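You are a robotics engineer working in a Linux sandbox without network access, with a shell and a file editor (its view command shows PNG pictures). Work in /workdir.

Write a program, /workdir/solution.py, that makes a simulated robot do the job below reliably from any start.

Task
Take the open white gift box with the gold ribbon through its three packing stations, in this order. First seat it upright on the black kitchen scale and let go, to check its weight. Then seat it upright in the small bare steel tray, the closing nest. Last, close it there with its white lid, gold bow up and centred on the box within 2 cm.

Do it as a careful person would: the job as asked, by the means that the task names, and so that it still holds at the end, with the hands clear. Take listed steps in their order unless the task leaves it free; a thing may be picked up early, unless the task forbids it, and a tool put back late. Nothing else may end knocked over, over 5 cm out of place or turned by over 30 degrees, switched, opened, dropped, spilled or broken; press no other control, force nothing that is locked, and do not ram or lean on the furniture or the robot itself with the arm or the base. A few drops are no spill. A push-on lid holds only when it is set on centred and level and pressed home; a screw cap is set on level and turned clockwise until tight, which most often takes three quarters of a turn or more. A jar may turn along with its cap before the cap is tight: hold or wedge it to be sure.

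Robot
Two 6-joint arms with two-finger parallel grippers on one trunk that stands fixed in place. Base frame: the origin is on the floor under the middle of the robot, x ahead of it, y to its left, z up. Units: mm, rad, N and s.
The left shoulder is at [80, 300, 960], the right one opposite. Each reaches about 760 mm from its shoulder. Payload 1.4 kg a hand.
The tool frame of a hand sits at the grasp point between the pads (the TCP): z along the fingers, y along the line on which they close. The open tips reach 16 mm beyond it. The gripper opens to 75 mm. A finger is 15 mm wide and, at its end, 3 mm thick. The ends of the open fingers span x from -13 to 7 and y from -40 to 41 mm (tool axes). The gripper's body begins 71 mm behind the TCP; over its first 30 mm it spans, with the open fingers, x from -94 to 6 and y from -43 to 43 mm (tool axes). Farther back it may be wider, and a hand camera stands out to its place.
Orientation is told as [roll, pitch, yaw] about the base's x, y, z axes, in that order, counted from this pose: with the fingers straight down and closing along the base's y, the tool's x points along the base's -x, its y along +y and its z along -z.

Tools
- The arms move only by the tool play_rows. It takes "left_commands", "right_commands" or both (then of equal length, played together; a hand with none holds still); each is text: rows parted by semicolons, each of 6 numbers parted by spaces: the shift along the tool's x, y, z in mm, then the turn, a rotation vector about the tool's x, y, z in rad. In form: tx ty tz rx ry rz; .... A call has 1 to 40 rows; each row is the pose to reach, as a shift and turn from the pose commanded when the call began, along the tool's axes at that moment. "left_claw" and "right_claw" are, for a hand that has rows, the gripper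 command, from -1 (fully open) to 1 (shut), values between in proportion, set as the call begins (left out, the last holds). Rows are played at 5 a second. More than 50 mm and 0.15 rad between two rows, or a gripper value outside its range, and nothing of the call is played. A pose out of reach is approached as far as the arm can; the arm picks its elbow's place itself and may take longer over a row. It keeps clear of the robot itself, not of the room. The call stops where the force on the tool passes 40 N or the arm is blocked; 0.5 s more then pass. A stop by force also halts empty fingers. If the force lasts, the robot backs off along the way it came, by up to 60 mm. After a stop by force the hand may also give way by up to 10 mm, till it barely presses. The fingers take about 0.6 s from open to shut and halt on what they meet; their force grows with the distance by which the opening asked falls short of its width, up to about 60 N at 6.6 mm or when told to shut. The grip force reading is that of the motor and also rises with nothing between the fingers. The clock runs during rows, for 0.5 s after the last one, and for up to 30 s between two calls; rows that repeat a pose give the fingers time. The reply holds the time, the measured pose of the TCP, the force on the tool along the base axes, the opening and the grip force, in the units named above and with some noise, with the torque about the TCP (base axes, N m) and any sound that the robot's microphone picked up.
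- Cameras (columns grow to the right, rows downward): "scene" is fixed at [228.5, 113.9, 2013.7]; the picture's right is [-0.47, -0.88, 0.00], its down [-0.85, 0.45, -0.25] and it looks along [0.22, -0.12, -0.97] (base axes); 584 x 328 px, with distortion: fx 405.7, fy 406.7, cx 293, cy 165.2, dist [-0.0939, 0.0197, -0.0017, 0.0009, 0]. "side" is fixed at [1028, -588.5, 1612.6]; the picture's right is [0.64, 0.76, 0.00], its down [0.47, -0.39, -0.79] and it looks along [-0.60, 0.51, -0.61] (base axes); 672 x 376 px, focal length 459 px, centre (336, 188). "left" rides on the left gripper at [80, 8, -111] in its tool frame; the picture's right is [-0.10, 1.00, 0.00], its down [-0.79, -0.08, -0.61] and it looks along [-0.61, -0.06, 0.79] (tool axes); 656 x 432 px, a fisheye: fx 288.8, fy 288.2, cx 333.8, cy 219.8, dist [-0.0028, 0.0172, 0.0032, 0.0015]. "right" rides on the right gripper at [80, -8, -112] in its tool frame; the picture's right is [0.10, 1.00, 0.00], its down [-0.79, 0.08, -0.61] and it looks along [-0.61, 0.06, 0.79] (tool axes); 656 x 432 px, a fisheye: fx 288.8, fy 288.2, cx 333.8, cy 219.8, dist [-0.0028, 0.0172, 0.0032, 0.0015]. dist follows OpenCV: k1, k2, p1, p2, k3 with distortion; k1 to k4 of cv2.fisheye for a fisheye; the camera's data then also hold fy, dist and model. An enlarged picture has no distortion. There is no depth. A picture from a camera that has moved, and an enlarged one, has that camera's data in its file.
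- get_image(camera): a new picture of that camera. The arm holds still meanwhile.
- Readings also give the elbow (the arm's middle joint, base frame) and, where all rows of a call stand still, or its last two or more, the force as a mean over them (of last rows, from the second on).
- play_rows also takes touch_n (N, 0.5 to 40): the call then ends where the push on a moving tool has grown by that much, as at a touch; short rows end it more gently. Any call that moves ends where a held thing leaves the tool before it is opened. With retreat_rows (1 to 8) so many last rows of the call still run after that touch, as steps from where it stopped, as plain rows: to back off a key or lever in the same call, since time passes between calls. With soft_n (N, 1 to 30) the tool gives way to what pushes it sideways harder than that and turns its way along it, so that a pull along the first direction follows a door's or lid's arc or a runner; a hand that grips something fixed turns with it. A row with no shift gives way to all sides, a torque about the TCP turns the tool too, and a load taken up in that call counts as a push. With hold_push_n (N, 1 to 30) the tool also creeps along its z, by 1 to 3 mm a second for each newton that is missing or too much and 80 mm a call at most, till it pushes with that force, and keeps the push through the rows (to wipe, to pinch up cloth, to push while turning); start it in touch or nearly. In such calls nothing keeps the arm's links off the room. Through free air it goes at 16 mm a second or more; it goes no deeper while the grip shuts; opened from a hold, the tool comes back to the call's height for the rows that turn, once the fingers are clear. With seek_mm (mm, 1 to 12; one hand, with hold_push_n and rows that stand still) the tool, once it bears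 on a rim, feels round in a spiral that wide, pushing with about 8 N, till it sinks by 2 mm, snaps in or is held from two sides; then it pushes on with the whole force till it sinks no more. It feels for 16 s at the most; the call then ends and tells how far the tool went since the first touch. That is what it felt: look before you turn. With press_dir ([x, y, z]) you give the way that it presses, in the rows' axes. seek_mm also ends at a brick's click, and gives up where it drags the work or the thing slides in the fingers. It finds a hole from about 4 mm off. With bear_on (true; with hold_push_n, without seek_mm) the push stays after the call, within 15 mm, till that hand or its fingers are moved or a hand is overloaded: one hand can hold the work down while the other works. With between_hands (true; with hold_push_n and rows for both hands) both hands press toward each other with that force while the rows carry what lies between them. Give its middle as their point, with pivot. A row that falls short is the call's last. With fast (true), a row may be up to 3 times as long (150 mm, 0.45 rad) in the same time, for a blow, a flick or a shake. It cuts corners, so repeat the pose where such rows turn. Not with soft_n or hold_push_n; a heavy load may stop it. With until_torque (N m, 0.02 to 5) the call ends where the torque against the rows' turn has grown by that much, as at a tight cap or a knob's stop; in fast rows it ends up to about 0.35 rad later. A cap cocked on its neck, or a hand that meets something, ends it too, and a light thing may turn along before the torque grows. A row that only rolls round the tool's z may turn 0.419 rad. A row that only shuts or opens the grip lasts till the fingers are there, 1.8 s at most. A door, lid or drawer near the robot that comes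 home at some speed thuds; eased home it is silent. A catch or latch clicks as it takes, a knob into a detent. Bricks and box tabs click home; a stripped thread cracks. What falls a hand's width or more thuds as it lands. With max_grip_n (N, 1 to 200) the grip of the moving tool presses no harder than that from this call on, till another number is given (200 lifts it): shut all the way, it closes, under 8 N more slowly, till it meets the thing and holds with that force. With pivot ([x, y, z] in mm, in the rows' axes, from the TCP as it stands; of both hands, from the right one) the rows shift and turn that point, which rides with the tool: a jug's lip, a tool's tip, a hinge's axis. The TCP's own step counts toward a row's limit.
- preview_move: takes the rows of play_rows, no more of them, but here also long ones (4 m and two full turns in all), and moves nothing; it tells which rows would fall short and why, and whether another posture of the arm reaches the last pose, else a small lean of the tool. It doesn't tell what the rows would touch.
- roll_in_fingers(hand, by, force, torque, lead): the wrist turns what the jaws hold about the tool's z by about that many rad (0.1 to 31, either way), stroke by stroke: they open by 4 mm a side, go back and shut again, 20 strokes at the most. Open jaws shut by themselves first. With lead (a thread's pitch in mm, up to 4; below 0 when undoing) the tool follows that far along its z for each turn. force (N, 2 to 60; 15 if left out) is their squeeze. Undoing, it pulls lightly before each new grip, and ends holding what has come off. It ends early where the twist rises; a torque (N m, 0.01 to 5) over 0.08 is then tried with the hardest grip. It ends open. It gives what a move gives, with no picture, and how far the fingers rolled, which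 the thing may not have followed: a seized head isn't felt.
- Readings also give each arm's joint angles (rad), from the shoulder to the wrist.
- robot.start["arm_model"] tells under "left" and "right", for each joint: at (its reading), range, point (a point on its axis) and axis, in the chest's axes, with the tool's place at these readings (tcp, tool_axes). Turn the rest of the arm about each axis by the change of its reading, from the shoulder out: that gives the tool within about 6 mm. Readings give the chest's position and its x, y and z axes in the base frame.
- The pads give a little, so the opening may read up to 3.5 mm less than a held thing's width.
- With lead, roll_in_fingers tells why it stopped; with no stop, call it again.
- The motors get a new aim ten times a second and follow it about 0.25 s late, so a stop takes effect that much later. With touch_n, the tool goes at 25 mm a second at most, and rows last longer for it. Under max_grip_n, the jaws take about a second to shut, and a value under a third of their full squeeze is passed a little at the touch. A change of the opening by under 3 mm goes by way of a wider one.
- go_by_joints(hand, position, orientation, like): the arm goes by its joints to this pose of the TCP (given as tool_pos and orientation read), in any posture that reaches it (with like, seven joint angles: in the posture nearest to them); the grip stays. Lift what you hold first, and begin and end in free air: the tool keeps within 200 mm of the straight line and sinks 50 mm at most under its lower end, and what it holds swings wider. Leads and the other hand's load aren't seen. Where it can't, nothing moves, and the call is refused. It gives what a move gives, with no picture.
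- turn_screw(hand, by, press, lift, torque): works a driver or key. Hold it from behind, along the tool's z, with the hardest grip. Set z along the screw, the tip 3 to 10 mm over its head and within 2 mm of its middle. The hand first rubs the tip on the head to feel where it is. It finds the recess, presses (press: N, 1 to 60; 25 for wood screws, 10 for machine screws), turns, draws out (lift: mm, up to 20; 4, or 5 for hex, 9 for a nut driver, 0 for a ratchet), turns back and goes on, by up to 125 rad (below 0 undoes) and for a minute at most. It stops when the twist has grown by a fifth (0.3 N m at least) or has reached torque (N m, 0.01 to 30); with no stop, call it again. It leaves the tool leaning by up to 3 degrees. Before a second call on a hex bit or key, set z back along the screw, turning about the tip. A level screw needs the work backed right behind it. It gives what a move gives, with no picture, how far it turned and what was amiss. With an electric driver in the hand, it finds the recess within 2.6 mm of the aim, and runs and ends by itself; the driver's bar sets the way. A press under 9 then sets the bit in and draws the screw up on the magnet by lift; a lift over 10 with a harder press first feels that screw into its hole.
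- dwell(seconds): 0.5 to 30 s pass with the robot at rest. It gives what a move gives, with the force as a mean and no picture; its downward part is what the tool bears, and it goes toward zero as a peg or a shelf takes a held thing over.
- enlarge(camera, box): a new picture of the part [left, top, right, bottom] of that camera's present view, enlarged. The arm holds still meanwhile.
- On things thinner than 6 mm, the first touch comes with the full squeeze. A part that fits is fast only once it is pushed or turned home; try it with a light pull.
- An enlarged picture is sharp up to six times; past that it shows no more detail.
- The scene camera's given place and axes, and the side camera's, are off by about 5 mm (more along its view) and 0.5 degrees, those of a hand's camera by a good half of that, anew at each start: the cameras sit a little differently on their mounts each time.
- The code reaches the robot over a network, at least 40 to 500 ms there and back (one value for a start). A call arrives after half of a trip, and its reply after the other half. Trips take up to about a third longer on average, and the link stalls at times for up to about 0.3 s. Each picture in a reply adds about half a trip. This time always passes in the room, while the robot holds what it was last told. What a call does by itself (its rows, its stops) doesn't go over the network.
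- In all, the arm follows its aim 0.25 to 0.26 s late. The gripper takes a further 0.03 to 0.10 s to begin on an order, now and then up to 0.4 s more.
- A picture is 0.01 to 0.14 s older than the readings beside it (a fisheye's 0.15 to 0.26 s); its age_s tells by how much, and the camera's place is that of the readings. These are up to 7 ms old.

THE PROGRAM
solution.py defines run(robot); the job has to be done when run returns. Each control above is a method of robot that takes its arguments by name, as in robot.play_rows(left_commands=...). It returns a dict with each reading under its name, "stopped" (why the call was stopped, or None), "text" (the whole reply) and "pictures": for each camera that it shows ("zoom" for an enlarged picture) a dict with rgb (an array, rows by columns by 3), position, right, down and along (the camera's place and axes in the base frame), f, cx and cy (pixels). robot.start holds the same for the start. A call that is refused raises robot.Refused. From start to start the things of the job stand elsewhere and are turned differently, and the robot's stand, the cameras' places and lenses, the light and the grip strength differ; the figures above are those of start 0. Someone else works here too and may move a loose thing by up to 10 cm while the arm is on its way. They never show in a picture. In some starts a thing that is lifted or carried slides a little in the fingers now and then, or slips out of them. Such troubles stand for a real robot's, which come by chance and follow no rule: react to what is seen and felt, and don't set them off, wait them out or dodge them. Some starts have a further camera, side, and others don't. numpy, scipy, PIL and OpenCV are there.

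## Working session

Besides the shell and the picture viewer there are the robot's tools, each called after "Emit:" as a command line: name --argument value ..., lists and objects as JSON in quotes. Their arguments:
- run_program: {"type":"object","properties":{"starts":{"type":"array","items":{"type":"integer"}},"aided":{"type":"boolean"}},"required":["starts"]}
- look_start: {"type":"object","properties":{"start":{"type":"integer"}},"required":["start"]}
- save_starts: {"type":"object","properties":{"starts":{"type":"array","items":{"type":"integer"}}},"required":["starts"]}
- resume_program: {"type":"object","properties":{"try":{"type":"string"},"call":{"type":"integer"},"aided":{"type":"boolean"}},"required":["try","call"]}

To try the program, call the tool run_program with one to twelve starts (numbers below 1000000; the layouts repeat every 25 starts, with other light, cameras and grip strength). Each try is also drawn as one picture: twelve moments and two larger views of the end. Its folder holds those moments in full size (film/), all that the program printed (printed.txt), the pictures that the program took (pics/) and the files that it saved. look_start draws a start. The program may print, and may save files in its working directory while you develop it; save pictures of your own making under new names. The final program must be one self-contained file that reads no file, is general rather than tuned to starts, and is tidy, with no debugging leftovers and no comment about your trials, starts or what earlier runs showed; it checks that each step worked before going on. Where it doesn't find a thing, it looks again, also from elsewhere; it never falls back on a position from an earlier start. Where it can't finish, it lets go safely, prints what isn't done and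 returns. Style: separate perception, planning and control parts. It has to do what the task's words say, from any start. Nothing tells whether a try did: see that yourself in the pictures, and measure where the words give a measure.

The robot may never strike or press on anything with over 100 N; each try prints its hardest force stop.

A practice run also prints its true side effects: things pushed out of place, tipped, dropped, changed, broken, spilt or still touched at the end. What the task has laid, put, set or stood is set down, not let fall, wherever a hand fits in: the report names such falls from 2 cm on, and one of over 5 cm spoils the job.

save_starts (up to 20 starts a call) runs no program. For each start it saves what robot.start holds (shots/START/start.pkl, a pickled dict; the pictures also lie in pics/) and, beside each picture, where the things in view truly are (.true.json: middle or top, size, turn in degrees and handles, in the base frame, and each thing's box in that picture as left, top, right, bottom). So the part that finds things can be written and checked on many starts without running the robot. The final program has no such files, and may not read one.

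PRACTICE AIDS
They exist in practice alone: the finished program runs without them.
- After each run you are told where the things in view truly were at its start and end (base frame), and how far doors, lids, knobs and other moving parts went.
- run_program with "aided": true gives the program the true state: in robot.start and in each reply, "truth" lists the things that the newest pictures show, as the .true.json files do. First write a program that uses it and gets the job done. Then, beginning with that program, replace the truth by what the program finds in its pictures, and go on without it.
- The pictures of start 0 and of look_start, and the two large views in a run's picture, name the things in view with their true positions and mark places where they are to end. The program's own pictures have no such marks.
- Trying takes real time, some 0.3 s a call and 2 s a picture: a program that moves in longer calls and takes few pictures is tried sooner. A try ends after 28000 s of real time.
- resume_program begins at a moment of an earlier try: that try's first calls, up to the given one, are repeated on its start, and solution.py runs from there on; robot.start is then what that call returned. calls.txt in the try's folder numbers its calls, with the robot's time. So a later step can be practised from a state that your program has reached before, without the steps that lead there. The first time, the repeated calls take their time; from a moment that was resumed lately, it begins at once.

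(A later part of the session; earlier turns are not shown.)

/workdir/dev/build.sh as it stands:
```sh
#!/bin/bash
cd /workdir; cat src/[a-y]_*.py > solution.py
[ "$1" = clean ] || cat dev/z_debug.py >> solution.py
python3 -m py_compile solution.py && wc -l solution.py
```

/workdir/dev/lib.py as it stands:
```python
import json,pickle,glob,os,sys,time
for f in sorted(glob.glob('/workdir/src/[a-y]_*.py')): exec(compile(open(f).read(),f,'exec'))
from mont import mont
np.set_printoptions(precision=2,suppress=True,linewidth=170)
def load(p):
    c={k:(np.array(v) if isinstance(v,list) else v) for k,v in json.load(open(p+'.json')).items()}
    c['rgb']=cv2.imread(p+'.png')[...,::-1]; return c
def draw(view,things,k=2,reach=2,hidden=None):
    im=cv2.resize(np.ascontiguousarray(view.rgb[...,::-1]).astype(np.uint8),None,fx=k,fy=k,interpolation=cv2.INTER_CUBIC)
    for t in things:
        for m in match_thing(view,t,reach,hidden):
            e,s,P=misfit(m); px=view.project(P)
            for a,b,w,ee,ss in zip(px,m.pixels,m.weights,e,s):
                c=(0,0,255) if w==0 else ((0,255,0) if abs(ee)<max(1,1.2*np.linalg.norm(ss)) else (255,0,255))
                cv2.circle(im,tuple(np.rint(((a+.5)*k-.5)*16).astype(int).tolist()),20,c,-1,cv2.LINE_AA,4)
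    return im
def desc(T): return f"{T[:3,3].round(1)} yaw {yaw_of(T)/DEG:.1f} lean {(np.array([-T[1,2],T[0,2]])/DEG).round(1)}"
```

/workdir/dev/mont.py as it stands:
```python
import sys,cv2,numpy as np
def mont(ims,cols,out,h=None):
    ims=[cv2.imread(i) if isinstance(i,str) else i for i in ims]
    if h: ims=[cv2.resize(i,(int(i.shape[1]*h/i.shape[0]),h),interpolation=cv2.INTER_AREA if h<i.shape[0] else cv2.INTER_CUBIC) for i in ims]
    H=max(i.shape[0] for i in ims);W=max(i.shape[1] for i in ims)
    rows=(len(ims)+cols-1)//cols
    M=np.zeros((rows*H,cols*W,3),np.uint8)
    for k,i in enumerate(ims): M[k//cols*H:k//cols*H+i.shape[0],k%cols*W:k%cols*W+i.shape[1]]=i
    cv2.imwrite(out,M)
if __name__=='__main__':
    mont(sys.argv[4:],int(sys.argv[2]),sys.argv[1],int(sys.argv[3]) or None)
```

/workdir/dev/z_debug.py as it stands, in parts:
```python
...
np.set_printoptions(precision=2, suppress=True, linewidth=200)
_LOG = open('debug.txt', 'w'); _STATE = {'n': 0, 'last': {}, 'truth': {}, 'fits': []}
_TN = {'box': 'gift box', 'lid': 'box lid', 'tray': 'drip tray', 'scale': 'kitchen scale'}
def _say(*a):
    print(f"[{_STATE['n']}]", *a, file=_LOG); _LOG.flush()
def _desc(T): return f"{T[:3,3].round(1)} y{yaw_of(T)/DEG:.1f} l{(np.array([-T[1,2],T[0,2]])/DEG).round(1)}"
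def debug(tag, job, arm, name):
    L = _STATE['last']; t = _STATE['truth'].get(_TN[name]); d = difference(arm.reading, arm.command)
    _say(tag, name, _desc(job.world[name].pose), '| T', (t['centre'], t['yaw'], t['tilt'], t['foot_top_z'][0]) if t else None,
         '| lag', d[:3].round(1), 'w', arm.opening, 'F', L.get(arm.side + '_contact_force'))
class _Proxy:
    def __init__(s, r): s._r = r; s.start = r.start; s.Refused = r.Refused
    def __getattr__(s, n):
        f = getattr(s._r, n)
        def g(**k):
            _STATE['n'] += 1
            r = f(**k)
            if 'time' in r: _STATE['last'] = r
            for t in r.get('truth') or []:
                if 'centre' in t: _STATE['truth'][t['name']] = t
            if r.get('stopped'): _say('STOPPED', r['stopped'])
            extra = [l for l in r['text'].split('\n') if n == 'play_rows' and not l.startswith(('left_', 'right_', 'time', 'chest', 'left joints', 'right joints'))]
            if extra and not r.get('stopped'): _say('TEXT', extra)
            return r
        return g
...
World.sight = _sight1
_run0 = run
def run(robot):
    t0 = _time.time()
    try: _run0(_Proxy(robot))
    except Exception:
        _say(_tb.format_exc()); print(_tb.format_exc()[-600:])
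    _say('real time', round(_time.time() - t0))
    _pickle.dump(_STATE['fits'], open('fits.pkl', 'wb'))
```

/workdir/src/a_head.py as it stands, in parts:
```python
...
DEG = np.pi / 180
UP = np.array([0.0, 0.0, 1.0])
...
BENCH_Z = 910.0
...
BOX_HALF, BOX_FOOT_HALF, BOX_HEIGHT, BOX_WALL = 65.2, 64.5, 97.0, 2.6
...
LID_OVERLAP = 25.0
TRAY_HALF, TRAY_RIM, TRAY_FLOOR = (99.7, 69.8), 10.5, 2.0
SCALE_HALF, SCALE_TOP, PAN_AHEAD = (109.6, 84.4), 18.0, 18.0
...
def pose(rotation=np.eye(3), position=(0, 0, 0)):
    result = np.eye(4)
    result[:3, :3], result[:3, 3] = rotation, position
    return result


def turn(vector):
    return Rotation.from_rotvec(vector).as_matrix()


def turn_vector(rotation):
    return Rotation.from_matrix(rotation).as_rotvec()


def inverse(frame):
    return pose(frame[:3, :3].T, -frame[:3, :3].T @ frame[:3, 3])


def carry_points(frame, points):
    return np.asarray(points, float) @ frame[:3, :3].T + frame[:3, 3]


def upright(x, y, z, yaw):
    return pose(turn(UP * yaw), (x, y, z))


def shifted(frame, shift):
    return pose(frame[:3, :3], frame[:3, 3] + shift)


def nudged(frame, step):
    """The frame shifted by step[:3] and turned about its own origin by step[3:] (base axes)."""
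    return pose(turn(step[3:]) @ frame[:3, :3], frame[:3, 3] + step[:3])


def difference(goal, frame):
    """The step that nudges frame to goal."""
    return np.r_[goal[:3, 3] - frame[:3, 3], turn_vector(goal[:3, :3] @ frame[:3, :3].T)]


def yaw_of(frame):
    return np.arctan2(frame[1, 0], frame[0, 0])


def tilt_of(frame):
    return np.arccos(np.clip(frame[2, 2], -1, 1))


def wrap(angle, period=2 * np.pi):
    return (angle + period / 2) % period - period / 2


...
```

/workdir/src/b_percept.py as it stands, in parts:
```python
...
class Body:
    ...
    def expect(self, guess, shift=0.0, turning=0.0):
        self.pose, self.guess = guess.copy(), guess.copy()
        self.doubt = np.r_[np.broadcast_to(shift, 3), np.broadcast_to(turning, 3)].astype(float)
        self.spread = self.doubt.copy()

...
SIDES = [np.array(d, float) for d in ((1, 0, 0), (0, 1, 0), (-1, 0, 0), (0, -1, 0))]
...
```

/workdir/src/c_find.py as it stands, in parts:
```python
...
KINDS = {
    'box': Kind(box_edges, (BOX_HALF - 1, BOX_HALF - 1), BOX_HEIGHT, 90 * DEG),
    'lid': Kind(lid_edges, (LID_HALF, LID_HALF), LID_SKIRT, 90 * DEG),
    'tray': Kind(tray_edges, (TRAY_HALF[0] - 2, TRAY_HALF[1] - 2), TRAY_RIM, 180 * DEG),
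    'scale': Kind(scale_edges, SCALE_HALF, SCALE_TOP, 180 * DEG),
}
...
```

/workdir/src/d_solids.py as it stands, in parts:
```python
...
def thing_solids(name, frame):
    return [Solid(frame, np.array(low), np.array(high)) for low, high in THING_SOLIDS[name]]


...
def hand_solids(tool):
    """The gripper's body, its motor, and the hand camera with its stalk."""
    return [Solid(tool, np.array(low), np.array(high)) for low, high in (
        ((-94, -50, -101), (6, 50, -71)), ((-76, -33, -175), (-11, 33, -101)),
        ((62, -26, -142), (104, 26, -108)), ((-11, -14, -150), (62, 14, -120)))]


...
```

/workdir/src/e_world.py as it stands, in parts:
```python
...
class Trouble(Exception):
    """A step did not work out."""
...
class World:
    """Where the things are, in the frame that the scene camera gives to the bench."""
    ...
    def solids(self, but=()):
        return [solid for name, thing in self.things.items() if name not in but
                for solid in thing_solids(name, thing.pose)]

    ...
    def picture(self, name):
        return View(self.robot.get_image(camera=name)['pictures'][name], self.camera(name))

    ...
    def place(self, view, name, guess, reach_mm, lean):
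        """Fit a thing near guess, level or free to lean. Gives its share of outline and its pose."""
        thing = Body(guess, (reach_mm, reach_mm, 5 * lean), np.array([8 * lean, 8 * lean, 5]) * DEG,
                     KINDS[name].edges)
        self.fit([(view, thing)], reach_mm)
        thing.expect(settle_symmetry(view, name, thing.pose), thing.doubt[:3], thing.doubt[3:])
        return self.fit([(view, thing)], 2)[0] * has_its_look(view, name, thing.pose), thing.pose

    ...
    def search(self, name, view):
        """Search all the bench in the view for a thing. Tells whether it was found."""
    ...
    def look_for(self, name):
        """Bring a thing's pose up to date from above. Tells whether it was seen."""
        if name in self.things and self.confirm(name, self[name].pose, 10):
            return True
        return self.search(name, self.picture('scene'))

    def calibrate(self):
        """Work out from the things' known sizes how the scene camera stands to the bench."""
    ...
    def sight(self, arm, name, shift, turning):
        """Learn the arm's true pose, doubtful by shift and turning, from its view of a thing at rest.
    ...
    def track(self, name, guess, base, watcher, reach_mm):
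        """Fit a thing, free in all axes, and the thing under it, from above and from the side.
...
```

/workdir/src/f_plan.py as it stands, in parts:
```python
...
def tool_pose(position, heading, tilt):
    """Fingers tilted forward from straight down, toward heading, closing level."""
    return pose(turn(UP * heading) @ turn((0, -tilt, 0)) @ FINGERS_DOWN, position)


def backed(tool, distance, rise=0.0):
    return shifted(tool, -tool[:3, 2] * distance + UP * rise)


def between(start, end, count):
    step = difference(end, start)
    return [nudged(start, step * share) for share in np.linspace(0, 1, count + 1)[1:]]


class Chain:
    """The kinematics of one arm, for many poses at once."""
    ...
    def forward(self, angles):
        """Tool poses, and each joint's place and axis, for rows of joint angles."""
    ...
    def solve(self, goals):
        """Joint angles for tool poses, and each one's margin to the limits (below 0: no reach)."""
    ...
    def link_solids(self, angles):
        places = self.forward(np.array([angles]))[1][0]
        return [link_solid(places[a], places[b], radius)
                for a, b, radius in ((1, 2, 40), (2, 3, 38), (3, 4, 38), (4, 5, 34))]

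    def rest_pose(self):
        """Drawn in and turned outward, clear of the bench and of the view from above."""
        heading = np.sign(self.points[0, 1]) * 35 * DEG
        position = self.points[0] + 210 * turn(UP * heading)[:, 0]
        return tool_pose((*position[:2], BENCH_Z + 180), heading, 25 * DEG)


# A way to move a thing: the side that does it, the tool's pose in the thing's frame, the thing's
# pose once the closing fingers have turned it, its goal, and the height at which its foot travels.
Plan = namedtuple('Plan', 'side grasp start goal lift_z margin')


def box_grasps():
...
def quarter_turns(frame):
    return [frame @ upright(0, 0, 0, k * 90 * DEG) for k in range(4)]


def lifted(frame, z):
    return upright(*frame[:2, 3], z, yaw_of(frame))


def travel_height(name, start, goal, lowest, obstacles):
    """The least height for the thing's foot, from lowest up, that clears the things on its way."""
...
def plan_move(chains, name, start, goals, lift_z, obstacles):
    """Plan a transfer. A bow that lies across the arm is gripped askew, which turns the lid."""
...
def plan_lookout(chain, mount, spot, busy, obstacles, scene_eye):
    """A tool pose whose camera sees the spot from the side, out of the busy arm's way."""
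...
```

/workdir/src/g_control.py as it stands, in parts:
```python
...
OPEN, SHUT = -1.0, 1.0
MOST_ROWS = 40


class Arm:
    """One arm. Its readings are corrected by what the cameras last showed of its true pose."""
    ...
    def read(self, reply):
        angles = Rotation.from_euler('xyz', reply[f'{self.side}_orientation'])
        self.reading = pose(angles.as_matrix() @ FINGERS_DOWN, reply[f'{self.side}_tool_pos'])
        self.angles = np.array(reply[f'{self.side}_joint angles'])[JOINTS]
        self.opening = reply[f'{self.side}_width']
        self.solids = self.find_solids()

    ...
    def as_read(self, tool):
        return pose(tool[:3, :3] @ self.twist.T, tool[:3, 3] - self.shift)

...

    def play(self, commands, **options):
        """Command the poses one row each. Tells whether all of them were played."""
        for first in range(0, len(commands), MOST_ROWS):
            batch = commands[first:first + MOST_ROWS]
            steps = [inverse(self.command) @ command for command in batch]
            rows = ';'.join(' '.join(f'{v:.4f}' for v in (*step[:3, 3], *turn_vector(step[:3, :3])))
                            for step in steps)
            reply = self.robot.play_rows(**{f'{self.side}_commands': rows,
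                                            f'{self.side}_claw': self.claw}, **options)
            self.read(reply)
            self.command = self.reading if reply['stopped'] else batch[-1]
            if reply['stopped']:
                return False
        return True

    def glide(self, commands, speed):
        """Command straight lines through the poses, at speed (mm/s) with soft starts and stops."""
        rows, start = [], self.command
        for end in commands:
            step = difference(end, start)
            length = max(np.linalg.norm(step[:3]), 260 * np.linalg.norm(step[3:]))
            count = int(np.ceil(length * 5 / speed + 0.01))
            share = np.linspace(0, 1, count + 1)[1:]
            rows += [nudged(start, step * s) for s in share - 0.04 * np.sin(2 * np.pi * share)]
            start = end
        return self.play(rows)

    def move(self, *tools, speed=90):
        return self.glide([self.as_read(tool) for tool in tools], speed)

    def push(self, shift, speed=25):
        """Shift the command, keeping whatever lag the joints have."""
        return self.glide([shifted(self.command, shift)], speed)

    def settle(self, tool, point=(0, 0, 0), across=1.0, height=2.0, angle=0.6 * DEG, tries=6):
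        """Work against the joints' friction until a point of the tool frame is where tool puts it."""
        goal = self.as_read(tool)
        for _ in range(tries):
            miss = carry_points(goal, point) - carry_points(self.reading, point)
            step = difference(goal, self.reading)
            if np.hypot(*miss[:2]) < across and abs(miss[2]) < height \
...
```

```bash
cd /workdir; python3 - <<'EOF'
s=open('/workdir/src/g_control.py').read()
a=s.index('    def play(self'); 
s=s[:a]+'''    def play(self, commands, **options):
        """Command the poses, one row each."""
        for first in range(0, len(commands), MOST_ROWS):
            batch = commands[first:first + MOST_ROWS]
            steps = [inverse(self.command) @ command for command in batch]
            rows = ';'.join(' '.join(f'{v:.4f}' for v in (*step[:3, 3], *turn_vector(step[:3, :3])))
                            for step in steps)
            try:
                reply = self.robot.play_rows(**{f'{self.side}_commands': rows,
                                                f'{self.side}_claw': self.claw}, **options)
            except self.robot.Refused as refusal:
                raise Trouble(f'a move of the {self.side} arm was refused: {refusal}') from None
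            self.read(reply)
            self.command = self.reading if reply['stopped'] else batch[-1]
            debug_play(self)
            if reply['stopped']:
                raise Trouble(f'the {self.side} arm was stopped: {reply["stopped"]}')

    def glide(self, commands, speed):
        """Command straight lines through the poses, at speed (mm/s) with soft starts and stops."""
        rows, start = [], self.command
        for end in commands:
            step = difference(end, start)
            length = max(np.linalg.norm(step[:3]), 260 * np.linalg.norm(step[3:]))
            count = int(np.ceil(length * 5 / speed + 0.01))
            share = np.linspace(0, 1, count + 1)[1:]
            rows += [nudged(start, step * s) for s in share - 0.04 * np.sin(2 * np.pi * share)]
            start = end
        self.play(rows)

    def move(self, *tools, speed=90):
        self.glide([self.as_read(tool) for tool in tools], speed)

    def push(self, shift, speed=25):
        """Shift the command, keeping whatever lag the joints have."""
        self.glide([shifted(self.command, shift)], speed)

    def ease(self, command):
        """Come down to the command from a fixed side in every joint.

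        Friction then leaves the same lag each time, so that small corrections come out true."""
        _, places, axes = self.chain.forward(np.array([self.angles]))
        wound = command
        for joint, angle in ((5, WIND_UP[2]), (4, WIND_UP[1]), (0, WIND_UP[0])):
            hub = pose(position=places[0, joint])
            wound = hub @ pose(turn(axes[0, joint] * angle)) @ inverse(hub) @ wound
        self.glide([shifted(wound, UP * 24), shifted(command, UP * 10), command], 45)

    def settle(self, tool):
        """Work against the joints' friction until the reading is close to the tool pose."""
        goal = self.as_read(tool)
        for _ in range(6):
            step = difference(goal, self.reading)
            command = nudged(self.command, step)
            close = np.abs(step[:3]).max() < 1.5 and np.linalg.norm(step[3:]) < 1 * DEG
            if close or np.linalg.norm(difference(command, goal)[:3]) > 16:
                break
            self.glide([command], 40)

    def relax(self):
        """Stop pressing: command the pose that the arm has."""
        self.glide([self.reading], 30)

    def grip(self, claw, rows, **options):
        self.claw = claw
        self.play([self.command] * rows, **options)

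    def rest(self):
        """Rise clear of the things, then draw in."""
        if self.tool[2, 3] < BENCH_Z + 170:
            self.move(shifted(self.tool, UP * (BENCH_Z + 180 - self.tool[2, 3])), speed=120)
        self.move(self.chain.rest_pose(), speed=150)
'''
s=s.replace('MOST_ROWS = 40\n','MOST_ROWS = 40\nWIND_UP = (0.015, 0.04, 0.04)\n')
open('/workdir/src/g_control.py','w').write(s)
EOF
cat > src/h_job.py <<'EOF'


# ================================================================ the job

# ahead: the seat's offset along the base's x; drop: how far the thing sinks past the base's top;
# aim and fair: the misplacement (along, across the base) allowed before lowering and at the end.
Station = namedtuple('Station', 'thing base ahead drop aim fair words')
WEIGH = Station('box', 'scale', PAN_AHEAD, 0.0, (2.5, 2.5), (8, 7), 'weigh the box on the scale')
NEST = Station('box', 'tray', 0.0, TRAY_RIM - TRAY_FLOOR, (4.0, 1.3), (22, 6), 'seat the box in the tray')
CLOSE = Station('lid', 'box', 0.0, LID_OVERLAP, (1.1, 1.1), (7, 7), 'close the box with its lid')

HELD_OPENING = {'box': (1.2, 6.0), 'lid': (6.0, 40.0)}
GRIP_FORCE = 40
TRAVEL_GAP, HOVER_GAP = 32.0, 6.0
ATTEMPTS = 7


def seat_of(world, station):
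    """The thing's seated pose on its base: of the four quarter turns, the nearest to its own."""
    rise = SUPPORTS[station.thing][station.base]
    seat = world[station.base].pose @ upright(station.ahead, 0, rise, 0)
    yaw = yaw_of(world[station.thing].pose)
    return min(quarter_turns(seat), key=lambda option: abs(wrap(yaw_of(option) - yaw)))


def misplacement(world, station):
    """How far the corners of the thing's foot lie off their seat: along, across and above."""
    corners = [BOX_HALF * (SIDES[k] + SIDES[k - 1]) for k in range(4)]
    off = carry_points(world[station.thing].pose, corners) - carry_points(seat_of(world, station), corners)
    off = off @ world[station.base].pose[:3, :3]
    return np.r_[np.abs(off[:, :2]).max(axis=0), off[:, 2].max()]


def is_seated(world, station):
    off = misplacement(world, station)
    return np.all(off[:2] < station.fair) and off[2] < 4.5


class Transfer:
    """One thing taken to its seat: one arm carries it while the other watches from the side."""

    def __init__(self, world, station):
        self.world, self.station, self.name = world, station, station.thing
        start, seat = world[self.name].pose, seat_of(world, station)
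        others = world.solids(but=[self.name])
        lowest = max(start[2, 3], seat[2, 3] + station.drop, BENCH_Z + SCALE_TOP) + TRAVEL_GAP
        self.plan = plan_move({side: arm.chain for side, arm in world.arms.items()}, self.name, start,
                              quarter_turns(seat), travel_height(self.name, start, seat, lowest, others),
                              others)
        if self.plan is None:
            raise Trouble(f'no arm can take the {self.name} to the {station.base}')
        self.holder = world.arms[self.plan.side]
        self.watcher = world.arms['left' if self.plan.side == 'right' else 'right']
        self.grasp = self.plan.grasp

    def run(self):
        try:
            self.post_watcher()
            self.pick()
            self.carry()
            self.set_down()
        except Trouble:
            self.put_back()
            raise
        finally:
            self.let_go()
        self.watch(self.world[self.name].pose, 8)
        debug('done', self)
        if not is_seated(self.world, self.station):
            raise Trouble(f'the {self.name} does not sit right on the {self.station.base}')

    # ---- checks

    def holds(self):
        low, high = HELD_OPENING[self.name]
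        return self.holder.claw == SHUT and low < self.holder.opening < high

    def check_grip(self):
        if not self.holds():
            raise Trouble(f'the {self.name} is not in the fingers')

    def check_unmoved(self, name):
        """Look from above whether a thing is still in its place; a hidden one passes."""
        before = self.world[name].pose
        if self.world.look_for(name):
            after = self.world[name].pose
            turned = wrap(yaw_of(after) - yaw_of(before), KINDS[name].period)
            if np.linalg.norm(after[:2, 3] - before[:2, 3]) > 8 or abs(turned) > 4 * DEG:
                raise Trouble(f'the {name} has been moved')
            self.world[name].expect(before)

    def check_sight(self, arm, name, shift, turning):
        if not self.world.sight(arm, name, shift, turning):
            raise Trouble(f'the {arm.side} hand does not see the {name} where it was')

    def watch(self, guess, reach_mm):
        seen = self.world.track(self.name, guess, self.station.base, self.watcher, reach_mm)
        for name, was_seen in zip((self.name, self.station.base), seen):
            if not was_seen:
                raise Trouble(f'the {name} is not where it should be')

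    def watch_held(self, reach_mm):
        """See where the held thing is, and from that how it now sits in the fingers."""
        self.check_grip()
        self.watch(self.holder.tool @ inverse(self.grasp), reach_mm)
        self.grasp = inverse(self.world[self.name].pose) @ self.holder.tool
        debug('watch', self)

    def height(self):
        return self.world[self.name].pose[2, 3] - seat_of(self.world, self.station)[2, 3]

    # ---- steps

    def way(self, start, end):
        """Tool poses that carry the thing level at its travel height from over start to over end."""
        start, end = lifted(start, self.plan.lift_z), lifted(end, self.plan.lift_z)
        return [frame @ self.grasp for frame in (start, *between(start, end, 3))]

    def post_watcher(self):
        world, plan, chain = self.world, self.plan, self.holder.chain
        tools = self.way(plan.start, plan.goal) + [backed(plan.start @ plan.grasp, 110, 25)]
        busy = [solid for tool, angles in zip(tools, chain.solve(tools)[0])
                for solid in hand_solids(tool) + chain.link_solids(angles)]
        lookout = plan_lookout(self.watcher.chain, self.watcher.mount, np.r_[plan.goal[:2, 3], BENCH_Z + 65],
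                               busy, world.solids() + thing_solids(self.name, plan.goal),
                               world.scene.pose[:3, 3])
        if lookout is None:
            raise Trouble(f'no hand can watch the {self.station.base}')
        self.watcher.move(lookout, speed=150)
        self.watcher.grip(OPEN, 2)
        self.check_unmoved(self.station.base)
        self.check_sight(self.watcher, self.station.base, 15, 4 * DEG)

    def pick(self):
        arm, goal = self.holder, self.plan.start @ self.grasp
        far = backed(goal, 110, 25)
        arm.move(shifted(far, UP * max(BENCH_Z + 190 - far[2, 3], 0)), far, speed=130)
        self.check_unmoved(self.name)
        self.check_sight(arm, self.name, 15, 4 * DEG)
        arm.move(backed(goal, 55, 10))
        self.check_sight(arm, self.name, 6, 1.5 * DEG)
        arm.move(shifted(goal, UP * 2), speed=50)
        self.check_sight(arm, self.name, 3, 1 * DEG)
        arm.settle(goal)
        debug('at grasp', self)
        self.grasp = inverse(self.plan.start) @ arm.tool
        arm.grip(SHUT, 7, max_grip_n=GRIP_FORCE)
        debug('gripped', self)
        self.check_grip()

    def carry(self):
        arm, way = self.holder, self.way(self.plan.start, self.plan.goal)
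        arm.move(way[0], speed=60)
        debug('lifted', self)
        self.check_grip()
        self.world[self.name].expect(way[0] @ inverse(self.grasp))
        self.check_unmoved(self.station.base)
        arm.move(*way[1:], speed=80)
        arm.ease(shifted(arm.command, -UP * 8))
        self.watch_held(14)

    def align(self):
        """Bring the thing level and just above its seat."""
        for _ in range(8):
            frame = self.world[self.name].pose
            gap = self.height() - self.station.drop
            off = misplacement(self.world, self.station)
            if np.all(off[:2] < self.station.aim) and tilt_of(frame) < 1.0 * DEG and gap < HOVER_GAP + 5:
                return
            wanted = HOVER_GAP + 5 * (off[:2].max() > 6 or tilt_of(frame) > 3 * DEG)
            goal = shifted(seat_of(self.world, self.station), UP * (self.station.drop + wanted))
            self.holder.ease(goal @ inverse(frame) @ self.holder.command)
            self.watch_held(5)
        if np.any(misplacement(self.world, self.station)[:2] > 2 * np.array(self.station.aim)):
            raise Trouble(f'the {self.name} cannot be lined up with the {self.station.base}')

    def lower(self):
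        """Lower the thing in short steps until it bears on its seat. Tells whether it got there."""
        for _ in range(5):
            before = self.height()
            step = before + 5 if before < 14 else min(before - 4, 16)
            self.holder.push(-UP * step)
            self.watch_held(5)
            if step > before:
                return is_seated(self.world, self.station)
            if before - self.height() < step - 5 or tilt_of(self.world[self.name].pose) > 3 * DEG:
                break
        return False

    def set_down(self):
        for _ in range(4):
            self.align()
            if self.lower():
                return
            self.holder.push(UP * (self.station.drop + 28 - self.height()), speed=40)
            self.holder.ease(self.holder.command)
            self.watch_held(8)
        raise Trouble(f'the {self.name} does not go down onto the {self.station.base}')

    def put_back(self):
        """Stand a thing that is still in the fingers where it came from."""
        if self.holds():
            arm = self.holder
            arm.move(*self.way(arm.tool @ inverse(self.grasp), self.plan.start), speed=70)
            arm.move(shifted(self.plan.start @ self.grasp, -UP * 12), speed=30)

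    def let_go(self):
        arm = self.holder
        if arm.claw == SHUT:
            arm.relax()
            arm.grip(-0.3, 5)
            arm.claw = OPEN
        arm.move(backed(arm.tool, 50, 30), speed=60)
        arm.rest()


class Job:
    def __init__(self, robot):
        self.arms = {side: Arm(robot, side) for side in ('left', 'right')}
        self.world = World(robot, self.arms)
        self.other_cameras = [name for name in robot.start['pictures'] if name == 'side']
        self.undone = [WEIGH, NEST, CLOSE]

    def rest(self):
        for arm in self.arms.values():
            arm.rest()

    def find(self, name):
        """Look for a thing from above, and failing that from the side and with each hand."""
        world = self.world
        if world.look_for(name) or any(world.search(name, world.picture(camera))
                                       for camera in self.other_cameras):
            return
        for arm in self.arms.values():
            for tool in arm.chain.search_poses():
                arm.move(tool, speed=150)
                view = world.picture(arm.side)
                arm.rest()
                if world.search(name, view):
                    return
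        raise Trouble(f'the {name} is not to be seen')

    def survey(self):
        for name in ('scale', 'tray', 'box', 'lid'):
            self.find(name)
        self.world.calibrate()

    def look_again(self, station):
        """Bring the bench up to date for a station; a box under its lid keeps its last place."""
        self.find(station.thing)
        covered = station is CLOSE and self.world['lid'].pose[2, 3] > BENCH_Z + BOX_HEIGHT / 2
        if not covered:
            self.find(station.base)
        for name in set(KINDS) - {station.thing, station.base}:
            self.world.look_for(name)

    def advance(self):
        station = self.undone[0]
        self.look_again(station)
        if station is CLOSE and not is_seated(self.world, NEST):
            self.undone.insert(0, NEST)
            raise Trouble('the box is no longer seated in the tray')
        if not is_seated(self.world, station):
            Transfer(self.world, station).run()
        self.rest()
        self.undone.pop(0)

    def run(self):
        steps, troubles = [self.survey] + [self.advance] * len(self.undone), 0
        surveyed = False
        while self.undone and troubles < ATTEMPTS:
            try:
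                self.rest()
                if not surveyed:
                    self.survey()
                    surveyed = True
                self.advance()
            except Trouble as trouble:
                troubles += 1
                print(f'Trouble: {trouble}.')
                debug_say(trouble)
        if self.undone:
            print('Not done: ' + '; '.join(station.words for station in self.undone) + '.')


def run(robot):
    Job(robot).run()
EOF
python3 - <<'EOF'
def sub(path, old, new):
    s=open(path).read(); assert s.count(old)==1,(path,old,s.count(old)); open(path,'w').write(s.replace(old,new))
sub('/workdir/src/f_plan.py','''        return tool_pose((*position[:2], BENCH_Z + 180), heading, 25 * DEG)
''','''        return tool_pose((*position[:2], BENCH_Z + 180), heading, 25 * DEG)

    def search_poses(self):
        """Raised poses whose camera looks over this arm's side of the bench and over its middle."""
        headings = np.sign(self.points[0, 1]) * np.array([15, -35]) * DEG
        return [tool_pose((*(self.points[0] + 290 * turn(UP * heading)[:, 0])[:2], BENCH_Z + 250),
                          heading, 35 * DEG) for heading in headings]
''')
sub('/workdir/src/g_control.py','''        """Rise clear of the things, then draw in."""
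        if self.tool''','''        """Rise clear of the things, then draw in."""
        if np.linalg.norm(difference(self.chain.rest_pose(), self.tool)[:3]) < 30:
            return
        if self.tool''')
sub('/workdir/src/h_job.py','''        steps, troubles = [self.survey] + [self.advance] * len(self.undone), 0
        surveyed = False
''','''        surveyed, troubles = False, 0
''')
s=open('/workdir/dev/z_debug.py').read()
a=s.index('def debug(tag'); b=s.index('class _Proxy')
s=s[:a]+'''def debug(tag, tr):
    arm, name = tr.holder, tr.name
    L = _STATE['last']; t = _STATE['truth'].get(_TN[name]); d = difference(arm.reading, arm.command)
    _say(tag, name, _desc(tr.world[name].pose), 'off', misplacement(tr.world, tr.station).round(1), _STATE.pop('shares', ''),
         '| T', (t['centre'], t['yaw'], t['tilt'], t['foot_top_z'][0]) if t else None,
         '| lag', d[:3].round(1), 'w', arm.opening, 'g', tr.grasp[:3, 3].round(0), round(np.arccos(-tr.grasp[2, 2]) / DEG, 1))
def debug_shares(shares, n): _STATE['shares'] = f'{np.round(shares, 2)}x{n}'
def debug_say(t): _say('TROUBLE', t, _STATE.pop('shares', ''))
def debug_play(arm): _STATE['plays'].append((_STATE['n'], arm.side, arm.command.copy(), arm.reading.copy(), arm.angles.copy(), _STATE['last'].get(arm.side + '_contact_force')))
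'''+s[b:]
s=s.replace("'fits': []}","'fits': [], 'plays': []}")
s=s.replace("    _pickle.dump(_STATE['fits'], open('fits.pkl', 'wb'))","    _pickle.dump(_STATE['fits'], open('fits.pkl', 'wb')); _pickle.dump(_STATE['plays'], open('plays.pkl', 'wb'))")
s=s.replace("_run0 = run","""_confirm0 = World.confirm
def _confirm1(s, name, guess, *a, **k):
    n0 = len(_STATE['fits']); r = _confirm0(s, name, guess, *a, **k)
    _say('confirm', name, r, [round(float(f['result'][0]), 2) for f in _STATE['fits'][n0:]][1::2], _desc(s[name].pose if r else guess))
    return r
World.confirm = _confirm1
_run0 = run""")
open('/workdir/dev/z_debug.py','w').write(s)
s=open('/workdir/dev/lib.py').read()
open('/workdir/dev/lib.py','w').write(s+'\ndef debug_shares(*a): print(a)\n')
EOF
dev/build.sh; python3 - <<'EOF'
import sys; sys.path.insert(0,'/workdir/dev')
from lib import *
d=pickle.load(open('/workdir/shots/0/start.pkl','rb'))
for h in('left','right'):
    c=Chain(d,h); print(c.solve(c.search_poses()), c.axes)
EOF
```

```text
1410 solution.py
(array([[-0.26, -0.1 ,  1.23,  1.4 ,  1.57,  0.  ],
       [ 0.61, -0.1 ,  1.23,  1.4 ,  1.57,  0.  ]]), array([0.13, 0.13])) [[ 0.  0. -1.]
 [-0.  1.  0.]
 [-0.  1.  0.]
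 [-0.  1.  0.]
 [ 1.  0.  0.]
 [-0. -0.  1.]]
(array([[-0.26, -0.1 ,  1.23,  1.41,  1.57, -0.  ],
       [ 0.61, -0.1 ,  1.23,  1.41,  1.57, -0.  ]]), array([0.13, 0.13])) [[ 0.    0.    1.  ]
 [ 0.59  0.81  0.  ]
 [ 0.59  0.81  0.  ]
 [ 0.59  0.81  0.  ]
 [-0.81  0.59 -0.  ]
 [ 0.01  0.   -1.  ]]
```

Emit:
run_program --starts '[5,6]' --aided true

```text
start 5: the program ran to its end; ended at 192 s after 152 calls; force stops 0; side effects: none; picture: runs/009_start5/film.png
truly, at the start (base frame, mm): gift box middle [484.0, 390.0, 958.0], turned -123.0 degrees; kitchen scale pan top [528.0, 200.0, 928.0], turned -90.0 degrees; drip tray top [451.0, -36.0, 912.0], turned -4.0 degrees; box lid middle [523.0, -252.0, 936.0], turned 173.0 degrees; tool drawer middle [537.0, -530.0, 829.0], slid to 0.0 (shut 0.0, open 300.0); kitchen scale tare button middle [424.0, 145.0, 929.0], slid to -0.0 (shut 0.0, open 2.0); kitchen scale middle [510.0, 200.0, 919.0], turned -90.0 degrees
truly, at the end (base frame, mm): gift box middle [802.0, 322.0, 958.0], turned -92.0 degrees; kitchen scale pan top [528.0, 200.0, 928.0], turned -91.0 degrees; drip tray top [451.0, -36.0, 912.0], turned -4.0 degrees; box lid middle [523.0, -252.0, 936.0], turned 173.0 degrees; tool drawer middle [537.0, -530.0, 829.0], slid to 0.0 (shut 0.0, open 300.0); kitchen scale middle [510.0, 200.0, 919.0], turned -91.0 degrees; label drawer middle [537.0, 230.0, 829.0], slid to 0.0 (shut 0.0, open 300.0)
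truly, parts that move: tool drawer slides from 0 (shut) to 300 (open) mm: 0 at the start, 0 to 0 on the way, 0 at the end; kitchen scale tare button slides from 0 (shut) to 2 (open) mm: -0 at the start, -0 to -0 on the way, -0 at the end; label drawer slides from 0 (shut) to 300 (open) mm: 0 at the start, 0 to 0 on the way, 0 at the end; thermometer key slides from 0 (shut) to 2 (open) mm: -0 at the start, -0 to -0 on the way, -0 at the end; dial turns from 0 (shut) to 355 (open) degrees: 0 at the start, 0 to 0 on the way, 0 at the end
Trouble: the left hand does not see the box where it was.
Trouble: the left hand does not see the box where it was.
Trouble: the left hand does not see the box where it was.
Trouble: the left hand does not see the box where it was.
Trouble: the left hand does not see the box where it was.
Trouble: the left hand does not see the box where it was.
Trouble: no arm can take the box to the scale.
Not done: weigh the box on the scale; seat the box in the tray; close the box with its lid.

start 6: the program ran to its end; ended at 131 s after 124 calls; force stops 0; side effects: none; picture: runs/009_start6/film.png
truly, at the start (base frame, mm): gift box middle [536.0, 299.0, 958.0], turned 106.0 degrees; kitchen scale pan top [578.0, 100.0, 928.0], turned -90.0 degrees; drip tray top [536.0, -94.0, 912.0], turned -7.0 degrees; box lid middle [526.0, -286.0, 936.0], turned 101.0 degrees; kitchen scale tare button middle [474.0, 45.0, 929.0], slid to -0.0 (shut 0.0, open 2.0); drip tray middle [536.0, -97.0, 915.0], turned -7.0 degrees; kitchen scale middle [560.0, 100.0, 919.0], turned -90.0 degrees; label drawer middle [587.0, 130.0, 829.0], slid to 0.0 (shut 0.0, open 300.0); tool drawer middle [587.0, -630.0, 829.0], slid to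 0.0 (shut 0.0, open 300.0)
truly, at the end (base frame, mm): gift box middle [764.0, 300.0, 958.0], turned 80.0 degrees; kitchen scale pan top [578.0, 100.0, 928.0], turned -90.0 degrees; drip tray top [536.0, -94.0, 912.0], turned -7.0 degrees; box lid middle [526.0, -286.0, 936.0], turned 101.0 degrees
truly, parts that move: kitchen scale tare button slides from 0 (shut) to 2 (open) mm: -0 at the start, -0 to -0 on the way, -0 at the end; label drawer slides from 0 (shut) to 300 (open) mm: 0 at the start, 0 to 0 on the way, 0 at the end; tool drawer slides from 0 (shut) to 300 (open) mm: 0 at the start, 0 to 0 on the way, 0 at the end; thermometer key slides from 0 (shut) to 2 (open) mm: -0 at the start, -0 to -0 on the way, -0 at the end; dial turns from 0 (shut) to 355 (open) degrees: 0 at the start, 0 to 0 on the way, 0 at the end
Trouble: the left hand does not see the box where it was.
Trouble: the left hand does not see the box where it was.
Trouble: the left hand does not see the box where it was.
Trouble: the left hand does not see the box where it was.
Trouble: no arm can take the box to the scale.
Trouble: no arm can take the box to the scale.
Trouble: no arm can take the box to the scale.
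Not done: weigh the box on the scale; seat the box in the tray; close the box with its lid.
```

```bash
cd /workdir; head -30 runs/009_start5/debug.txt | cut -c1-220; echo; head -22 runs/009_start6/debug.txt | cut -c1-220; ls runs/009_start5/fit* | head -20
```

```text
[1] TEXT ['left hand out of reach, approached as far as the arm can: row 1 (row 1: joint 4 at its end (1 is at the shoulder); short by 14.0 mm and 0.0 rad)']
[3] TEXT ['right hand out of reach, approached as far as the arm can: row 1 (row 1: joint 4 at its end (1 is at the shoulder); short by 16.0 mm and 0.0 rad)']
[6] confirm scale True [0.99] [490.6 202.7 910. ] y-0.2 l[0. 0.]
[8] confirm tray True [0.81] [430.6 -36.1 910. ] y175.6 l[0. 0.]
[10] confirm box True [0.75, 0.97] [465.4 389.6 920.1] y57.1 l[0.5 0.8]
[12] confirm lid True [0.96] [ 503.5 -249.9  910. ] y173.2 l[ 0. -0.]
[13] confirm box True [0.83, 0.97] [466.9 399.8 910. ] y56.9 l[ 0. -0.]
[14] confirm scale True [0.99] [491.9 209.7 910. ] y-0.2 l[0. 0.]
[15] confirm tray True [1.0] [432.7 -28.5 910. ] y175.5 l[0. 0.]
[16] confirm lid True [0.96] [ 504.5 -241.1  910. ] y173.2 l[0. 0.]
[19] confirm scale True [0.98] [491.8 209.6 910. ] y-0.2 l[ 0. -0.]
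[20] sight right scale True tries 9 [0.34] shift [-17.8   8.8  -7. ] twist [ 2.5  1.1 -0.5]
[22] confirm box True [0.84, 0.98] [467.  399.7 910. ] y56.8 l[ 0. -0.]
[23] sight left box True tries 1 [0.91] shift [-16.    9.3   0.3] twist [-0.1 -0.1 -3.6]
[25] sight left box False tries 9 [0.16] shift [-16.    9.3   0.3] twist [-0.1 -0.1 -3.6]
[28] TROUBLE the left hand does not see the box where it was 
[33] confirm box False [0.35, 0.46] [466.9 399.8 910. ] y56.9 l[ 0. -0.]
[35] confirm box True [0.83, 0.97] [501.3 385.4 910. ] y50.4 l[0. 0.]
[36] confirm scale True [0.98] [491.9 209.5 910. ] y-0.2 l[ 0. -0.]
[37] confirm tray True [1.0] [432.7 -28.5 910. ] y175.5 l[0. 0.]
[38] confirm lid True [0.96] [ 504.5 -241.1  910. ] y173.2 l[0. 0.]
[41] confirm scale True [0.99] [491.9 209.6 910. ] y-0.2 l[ 0. -0.]
[42] sight right scale True tries 1 [0.82] shift [-26.   23.   -3.8] twist [3.6 3.3 0.5]
[44] confirm box True [0.83, 0.97] [501.4 385.1 910. ] y50.4 l[0. 0.]
[45] sight left box True tries 1 [0.96] shift [-16.8  11.6   0.9] twist [-0.2  0.1 -3.7]
[47] sight left box False tries 9 [0.49] shift [-16.8  11.6   0.9] twist [-0.2  0.1 -3.7]
[50] TROUBLE the left hand does not see the box where it was 
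[55] confirm box False [0.0, 0.0] [501.3 385.4 910. ] y50.4 l[0. 0.]
[57] confirm box True [0.84, 0.97] [549.3 383.1 910. ] y57.3 l[0. 0.]
[58] confirm scale True [0.98] [491.9 209.4 910. ] y-0.3 l[0. 0.]

[1] TEXT ['left hand out of reach, approached as far as the arm can: row 7 (row 7: joint 4 at its end (1 is at the shoulder); short by 19.0 mm and 0.0 rad)']
[3] TEXT ['right hand out of reach, approached as far as the arm can: row 7 (row 7: joint 4 at its end (1 is at the shoulder); short by 19.0 mm and 0.0 rad)']
[6] confirm scale True [1.0] [557.3  99.5 910. ] y0.2 l[0. 0.]
[8] confirm tray True [1.0] [534.4 -97.  910. ] y173.3 l[-0.  0.]
[10] confirm box True [0.97] [533.  297.8 910. ] y16.1 l[ 0. -0.]
[12] confirm lid True [0.91] [ 525.  -286.3  910. ] y101.4 l[-0. -0.]
[13] confirm box True [0.98] [531.6 294.  910. ] y16.1 l[ 0. -0.]
[14] confirm scale True [1.0] [556.2  96.4 910. ] y0.2 l[-0.  0.]
[15] confirm lid True [0.91] [ 524.4 -288.7  910. ] y101.5 l[-0. -0.]
[16] confirm tray True [1.0] [533.5 -99.7 910. ] y173.3 l[0. 0.]
[19] confirm scale True [1.0] [556.2  96.3 910. ] y0.2 l[-0.  0.]
[20] sight right scale True tries 9 [0.41] shift [ -0.9 -16.7  -9. ] twist [ 1.3  2.2 -3. ]
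[22] confirm box True [0.97] [531.6 294.  910. ] y16.2 l[ 0. -0.]
[23] sight left box True tries 1 [0.91] shift [ 0.8 -5.3  4.6] twist [ 0.6 -0.9  0.3]
[25] sight left box True tries 9 [0.44] shift [-10.2  -7.1   9.8] twist [-0.4 -1.7 -1.1]
[27] sight left box False tries 9 [0.25] shift [-10.2  -7.1   9.8] twist [-0.4 -1.7 -1.1]
[30] TROUBLE the left hand does not see the box where it was 
[35] confirm box False [0.12, 0.12] [531.6 294.  910. ] y16.1 l[ 0. -0.]
[37] confirm box True [0.9] [612.7 305.3 910. ] y8.6 l[ 0. -0.]
[38] confirm scale True [1.0] [556.2  96.3 910. ] y0.2 l[-0.  0.]
[39] confirm lid True [0.91] [ 524.4 -288.7  910. ] y101.4 l[-0. -0.]
[40] confirm tray True [1.0] [533.5 -99.7 910. ] y173.3 l[0. 0.]
runs/009_start5/fit_006.jpg
runs/009_start5/fit_008.jpg
runs/009_start5/fit_010.jpg
runs/009_start5/fit_012.jpg
runs/009_start5/fit_013.jpg
runs/009_start5/fit_014.jpg
runs/009_start5/fit_015.jpg
runs/009_start5/fit_016.jpg
runs/009_start5/fit_019.jpg
runs/009_start5/fit_020.jpg
runs/009_start5/fit_022.jpg
runs/009_start5/fit_023.jpg
runs/009_start5/fit_025.jpg
runs/009_start5/fit_033.jpg
runs/009_start5/fit_035.jpg
runs/009_start5/fit_036.jpg
runs/009_start5/fit_037.jpg
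runs/009_start5/fit_038.jpg
runs/009_start5/fit_041.jpg
runs/009_start5/fit_042.jpg
```

```bash
cd /workdir; R=runs/009_start5; S=runs/009_start6; python3 dev/mont.py v/m.png 3 430 $R/fit_022.jpg $R/fit_023.jpg $R/fit_025.jpg $S/fit_023.jpg $S/fit_025.jpg $S/fit_027.jpg $R/fit_020.jpg $S/fit_020.jpg $R/fit_013.jpg; python3 - <<'EOF'
import sys; sys.path.insert(0,'/workdir/dev')
from lib import *
for r in ('009_start5','009_start6'):
  for n,side,c,rd,a,F in pickle.load(open(f'/workdir/runs/{r}/plays.pkl','rb'))[:12]:
    print(n,side,c[:3,3].round(),c[:3,2].round(2),difference(rd,c)[:3].round(1),F)
EOF
```

```text
1 left [ 210.  516. 1090.] [ 0.    0.02 -1.  ] [ -0.8  -1.1 -53.6] [-1.0, -1.9, -2.2]
2 left [ 232.  420. 1090.] [ 0.35  0.24 -0.91] [  0.2  -0.3 -52.1] [2.6, 2.8, 4.2]
3 right [ 238. -461. 1090.] [ 0.01 -0.   -1.  ] [ -0.1   0.2 -55.6] [-0.9, 0.4, -1.6]
4 right [ 232. -420. 1090.] [ 0.35 -0.24 -0.91] [ -0.6  -0.1 -53.9] [0.0, -1.9, 3.4]
17 right [ 368.   63. 1100.] [ 0.5   0.55 -0.67] [ -0.7  -4.  -56.1] [-2.2, -4.2, -2.5]
18 right [ 368.   63. 1100.] [ 0.5   0.55 -0.67] [ -0.7  -4.  -56. ] [-2.2, -3.5, -1.7]
21 left [ 437.  496. 1080.] [ 0.59 -0.39 -0.71] [ -0.6  -0.5 -54.1] [3.3, 4.6, 2.4]
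24 left [ 485.  465. 1026.] [ 0.59 -0.39 -0.71] [ -0.3   1.1 -47.1] [5.9, 4.6, 2.7]
26 left [ 455.  485. 1044.] [ 0.6  -0.38 -0.7 ] [ -0.1  -1.6 -58.3] [6.2, 4.9, 1.2]
27 left [ 455.  484. 1090.] [ 0.59 -0.38 -0.71] [ -0.4  -2.9 -51. ] [-6.6, -5.4, -4.7]
28 left [ 248.  411. 1090.] [ 0.35  0.24 -0.91] [  3.4   1.3 -49.9] [1.2, 1.2, 0.8]
29 left [ 252.  412. 1090.] [ 0.36  0.25 -0.9 ] [  0.3   0.5 -50.5] [-0.3, 0.5, 0.0]
1 left [ 306.  300. 1090.] [ 0. -0. -1.] [  0.    0.2 -56.6] [-4.6, -0.1, -3.0]
2 left [ 232.  421. 1090.] [ 0.35  0.24 -0.91] [  0.6   0.5 -57.2] [2.7, -0.3, 2.8]
3 right [ 307. -302. 1090.] [ 0.01 -0.01 -1.  ] [ -1.   -0.3 -55.9] [-3.3, 0.4, -3.7]
4 right [ 232. -420. 1090.] [ 0.35 -0.24 -0.91] [ -0.7   1.7 -55.7] [1.7, 0.5, 0.9]
17 right [ 466.  -76. 1100.] [ 0.37  0.64 -0.67] [  0.1  -2.6 -55.2] [-0.9, -1.3, -1.9]
18 right [ 466.  -76. 1100.] [ 0.37  0.64 -0.67] [  0.1  -2.5 -55.2] [-3.9, -1.8, -1.9]
21 left [ 439.  334. 1080.] [ 0.68  0.2  -0.71] [  0.5   0.4 -53. ] [-2.5, 0.3, 0.8]
24 left [ 476.  350. 1021.] [ 0.67  0.2  -0.72] [  6.3  -1.2 -51.3] [-0.7, -0.8, 1.6]
26 left [524. 363. 969.] [ 0.66  0.18 -0.73] [ -1.   -1.8 -46.8] [-5.5, -2.1, 5.9]
28 left [489. 351. 987.] [ 0.67  0.18 -0.72] [  4.9   1.5 -57.6] [5.8, 1.4, 0.2]
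29 left [ 494.  352. 1080.] [ 0.67  0.18 -0.72] [  0.3   1.3 -64.9] [-0.3, 0.4, -2.6]
30 left [ 242.  428. 1080.] [ 0.33  0.22 -0.92] [  3.    2.5 -55.9] [2.0, 0.9, 0.9]
```

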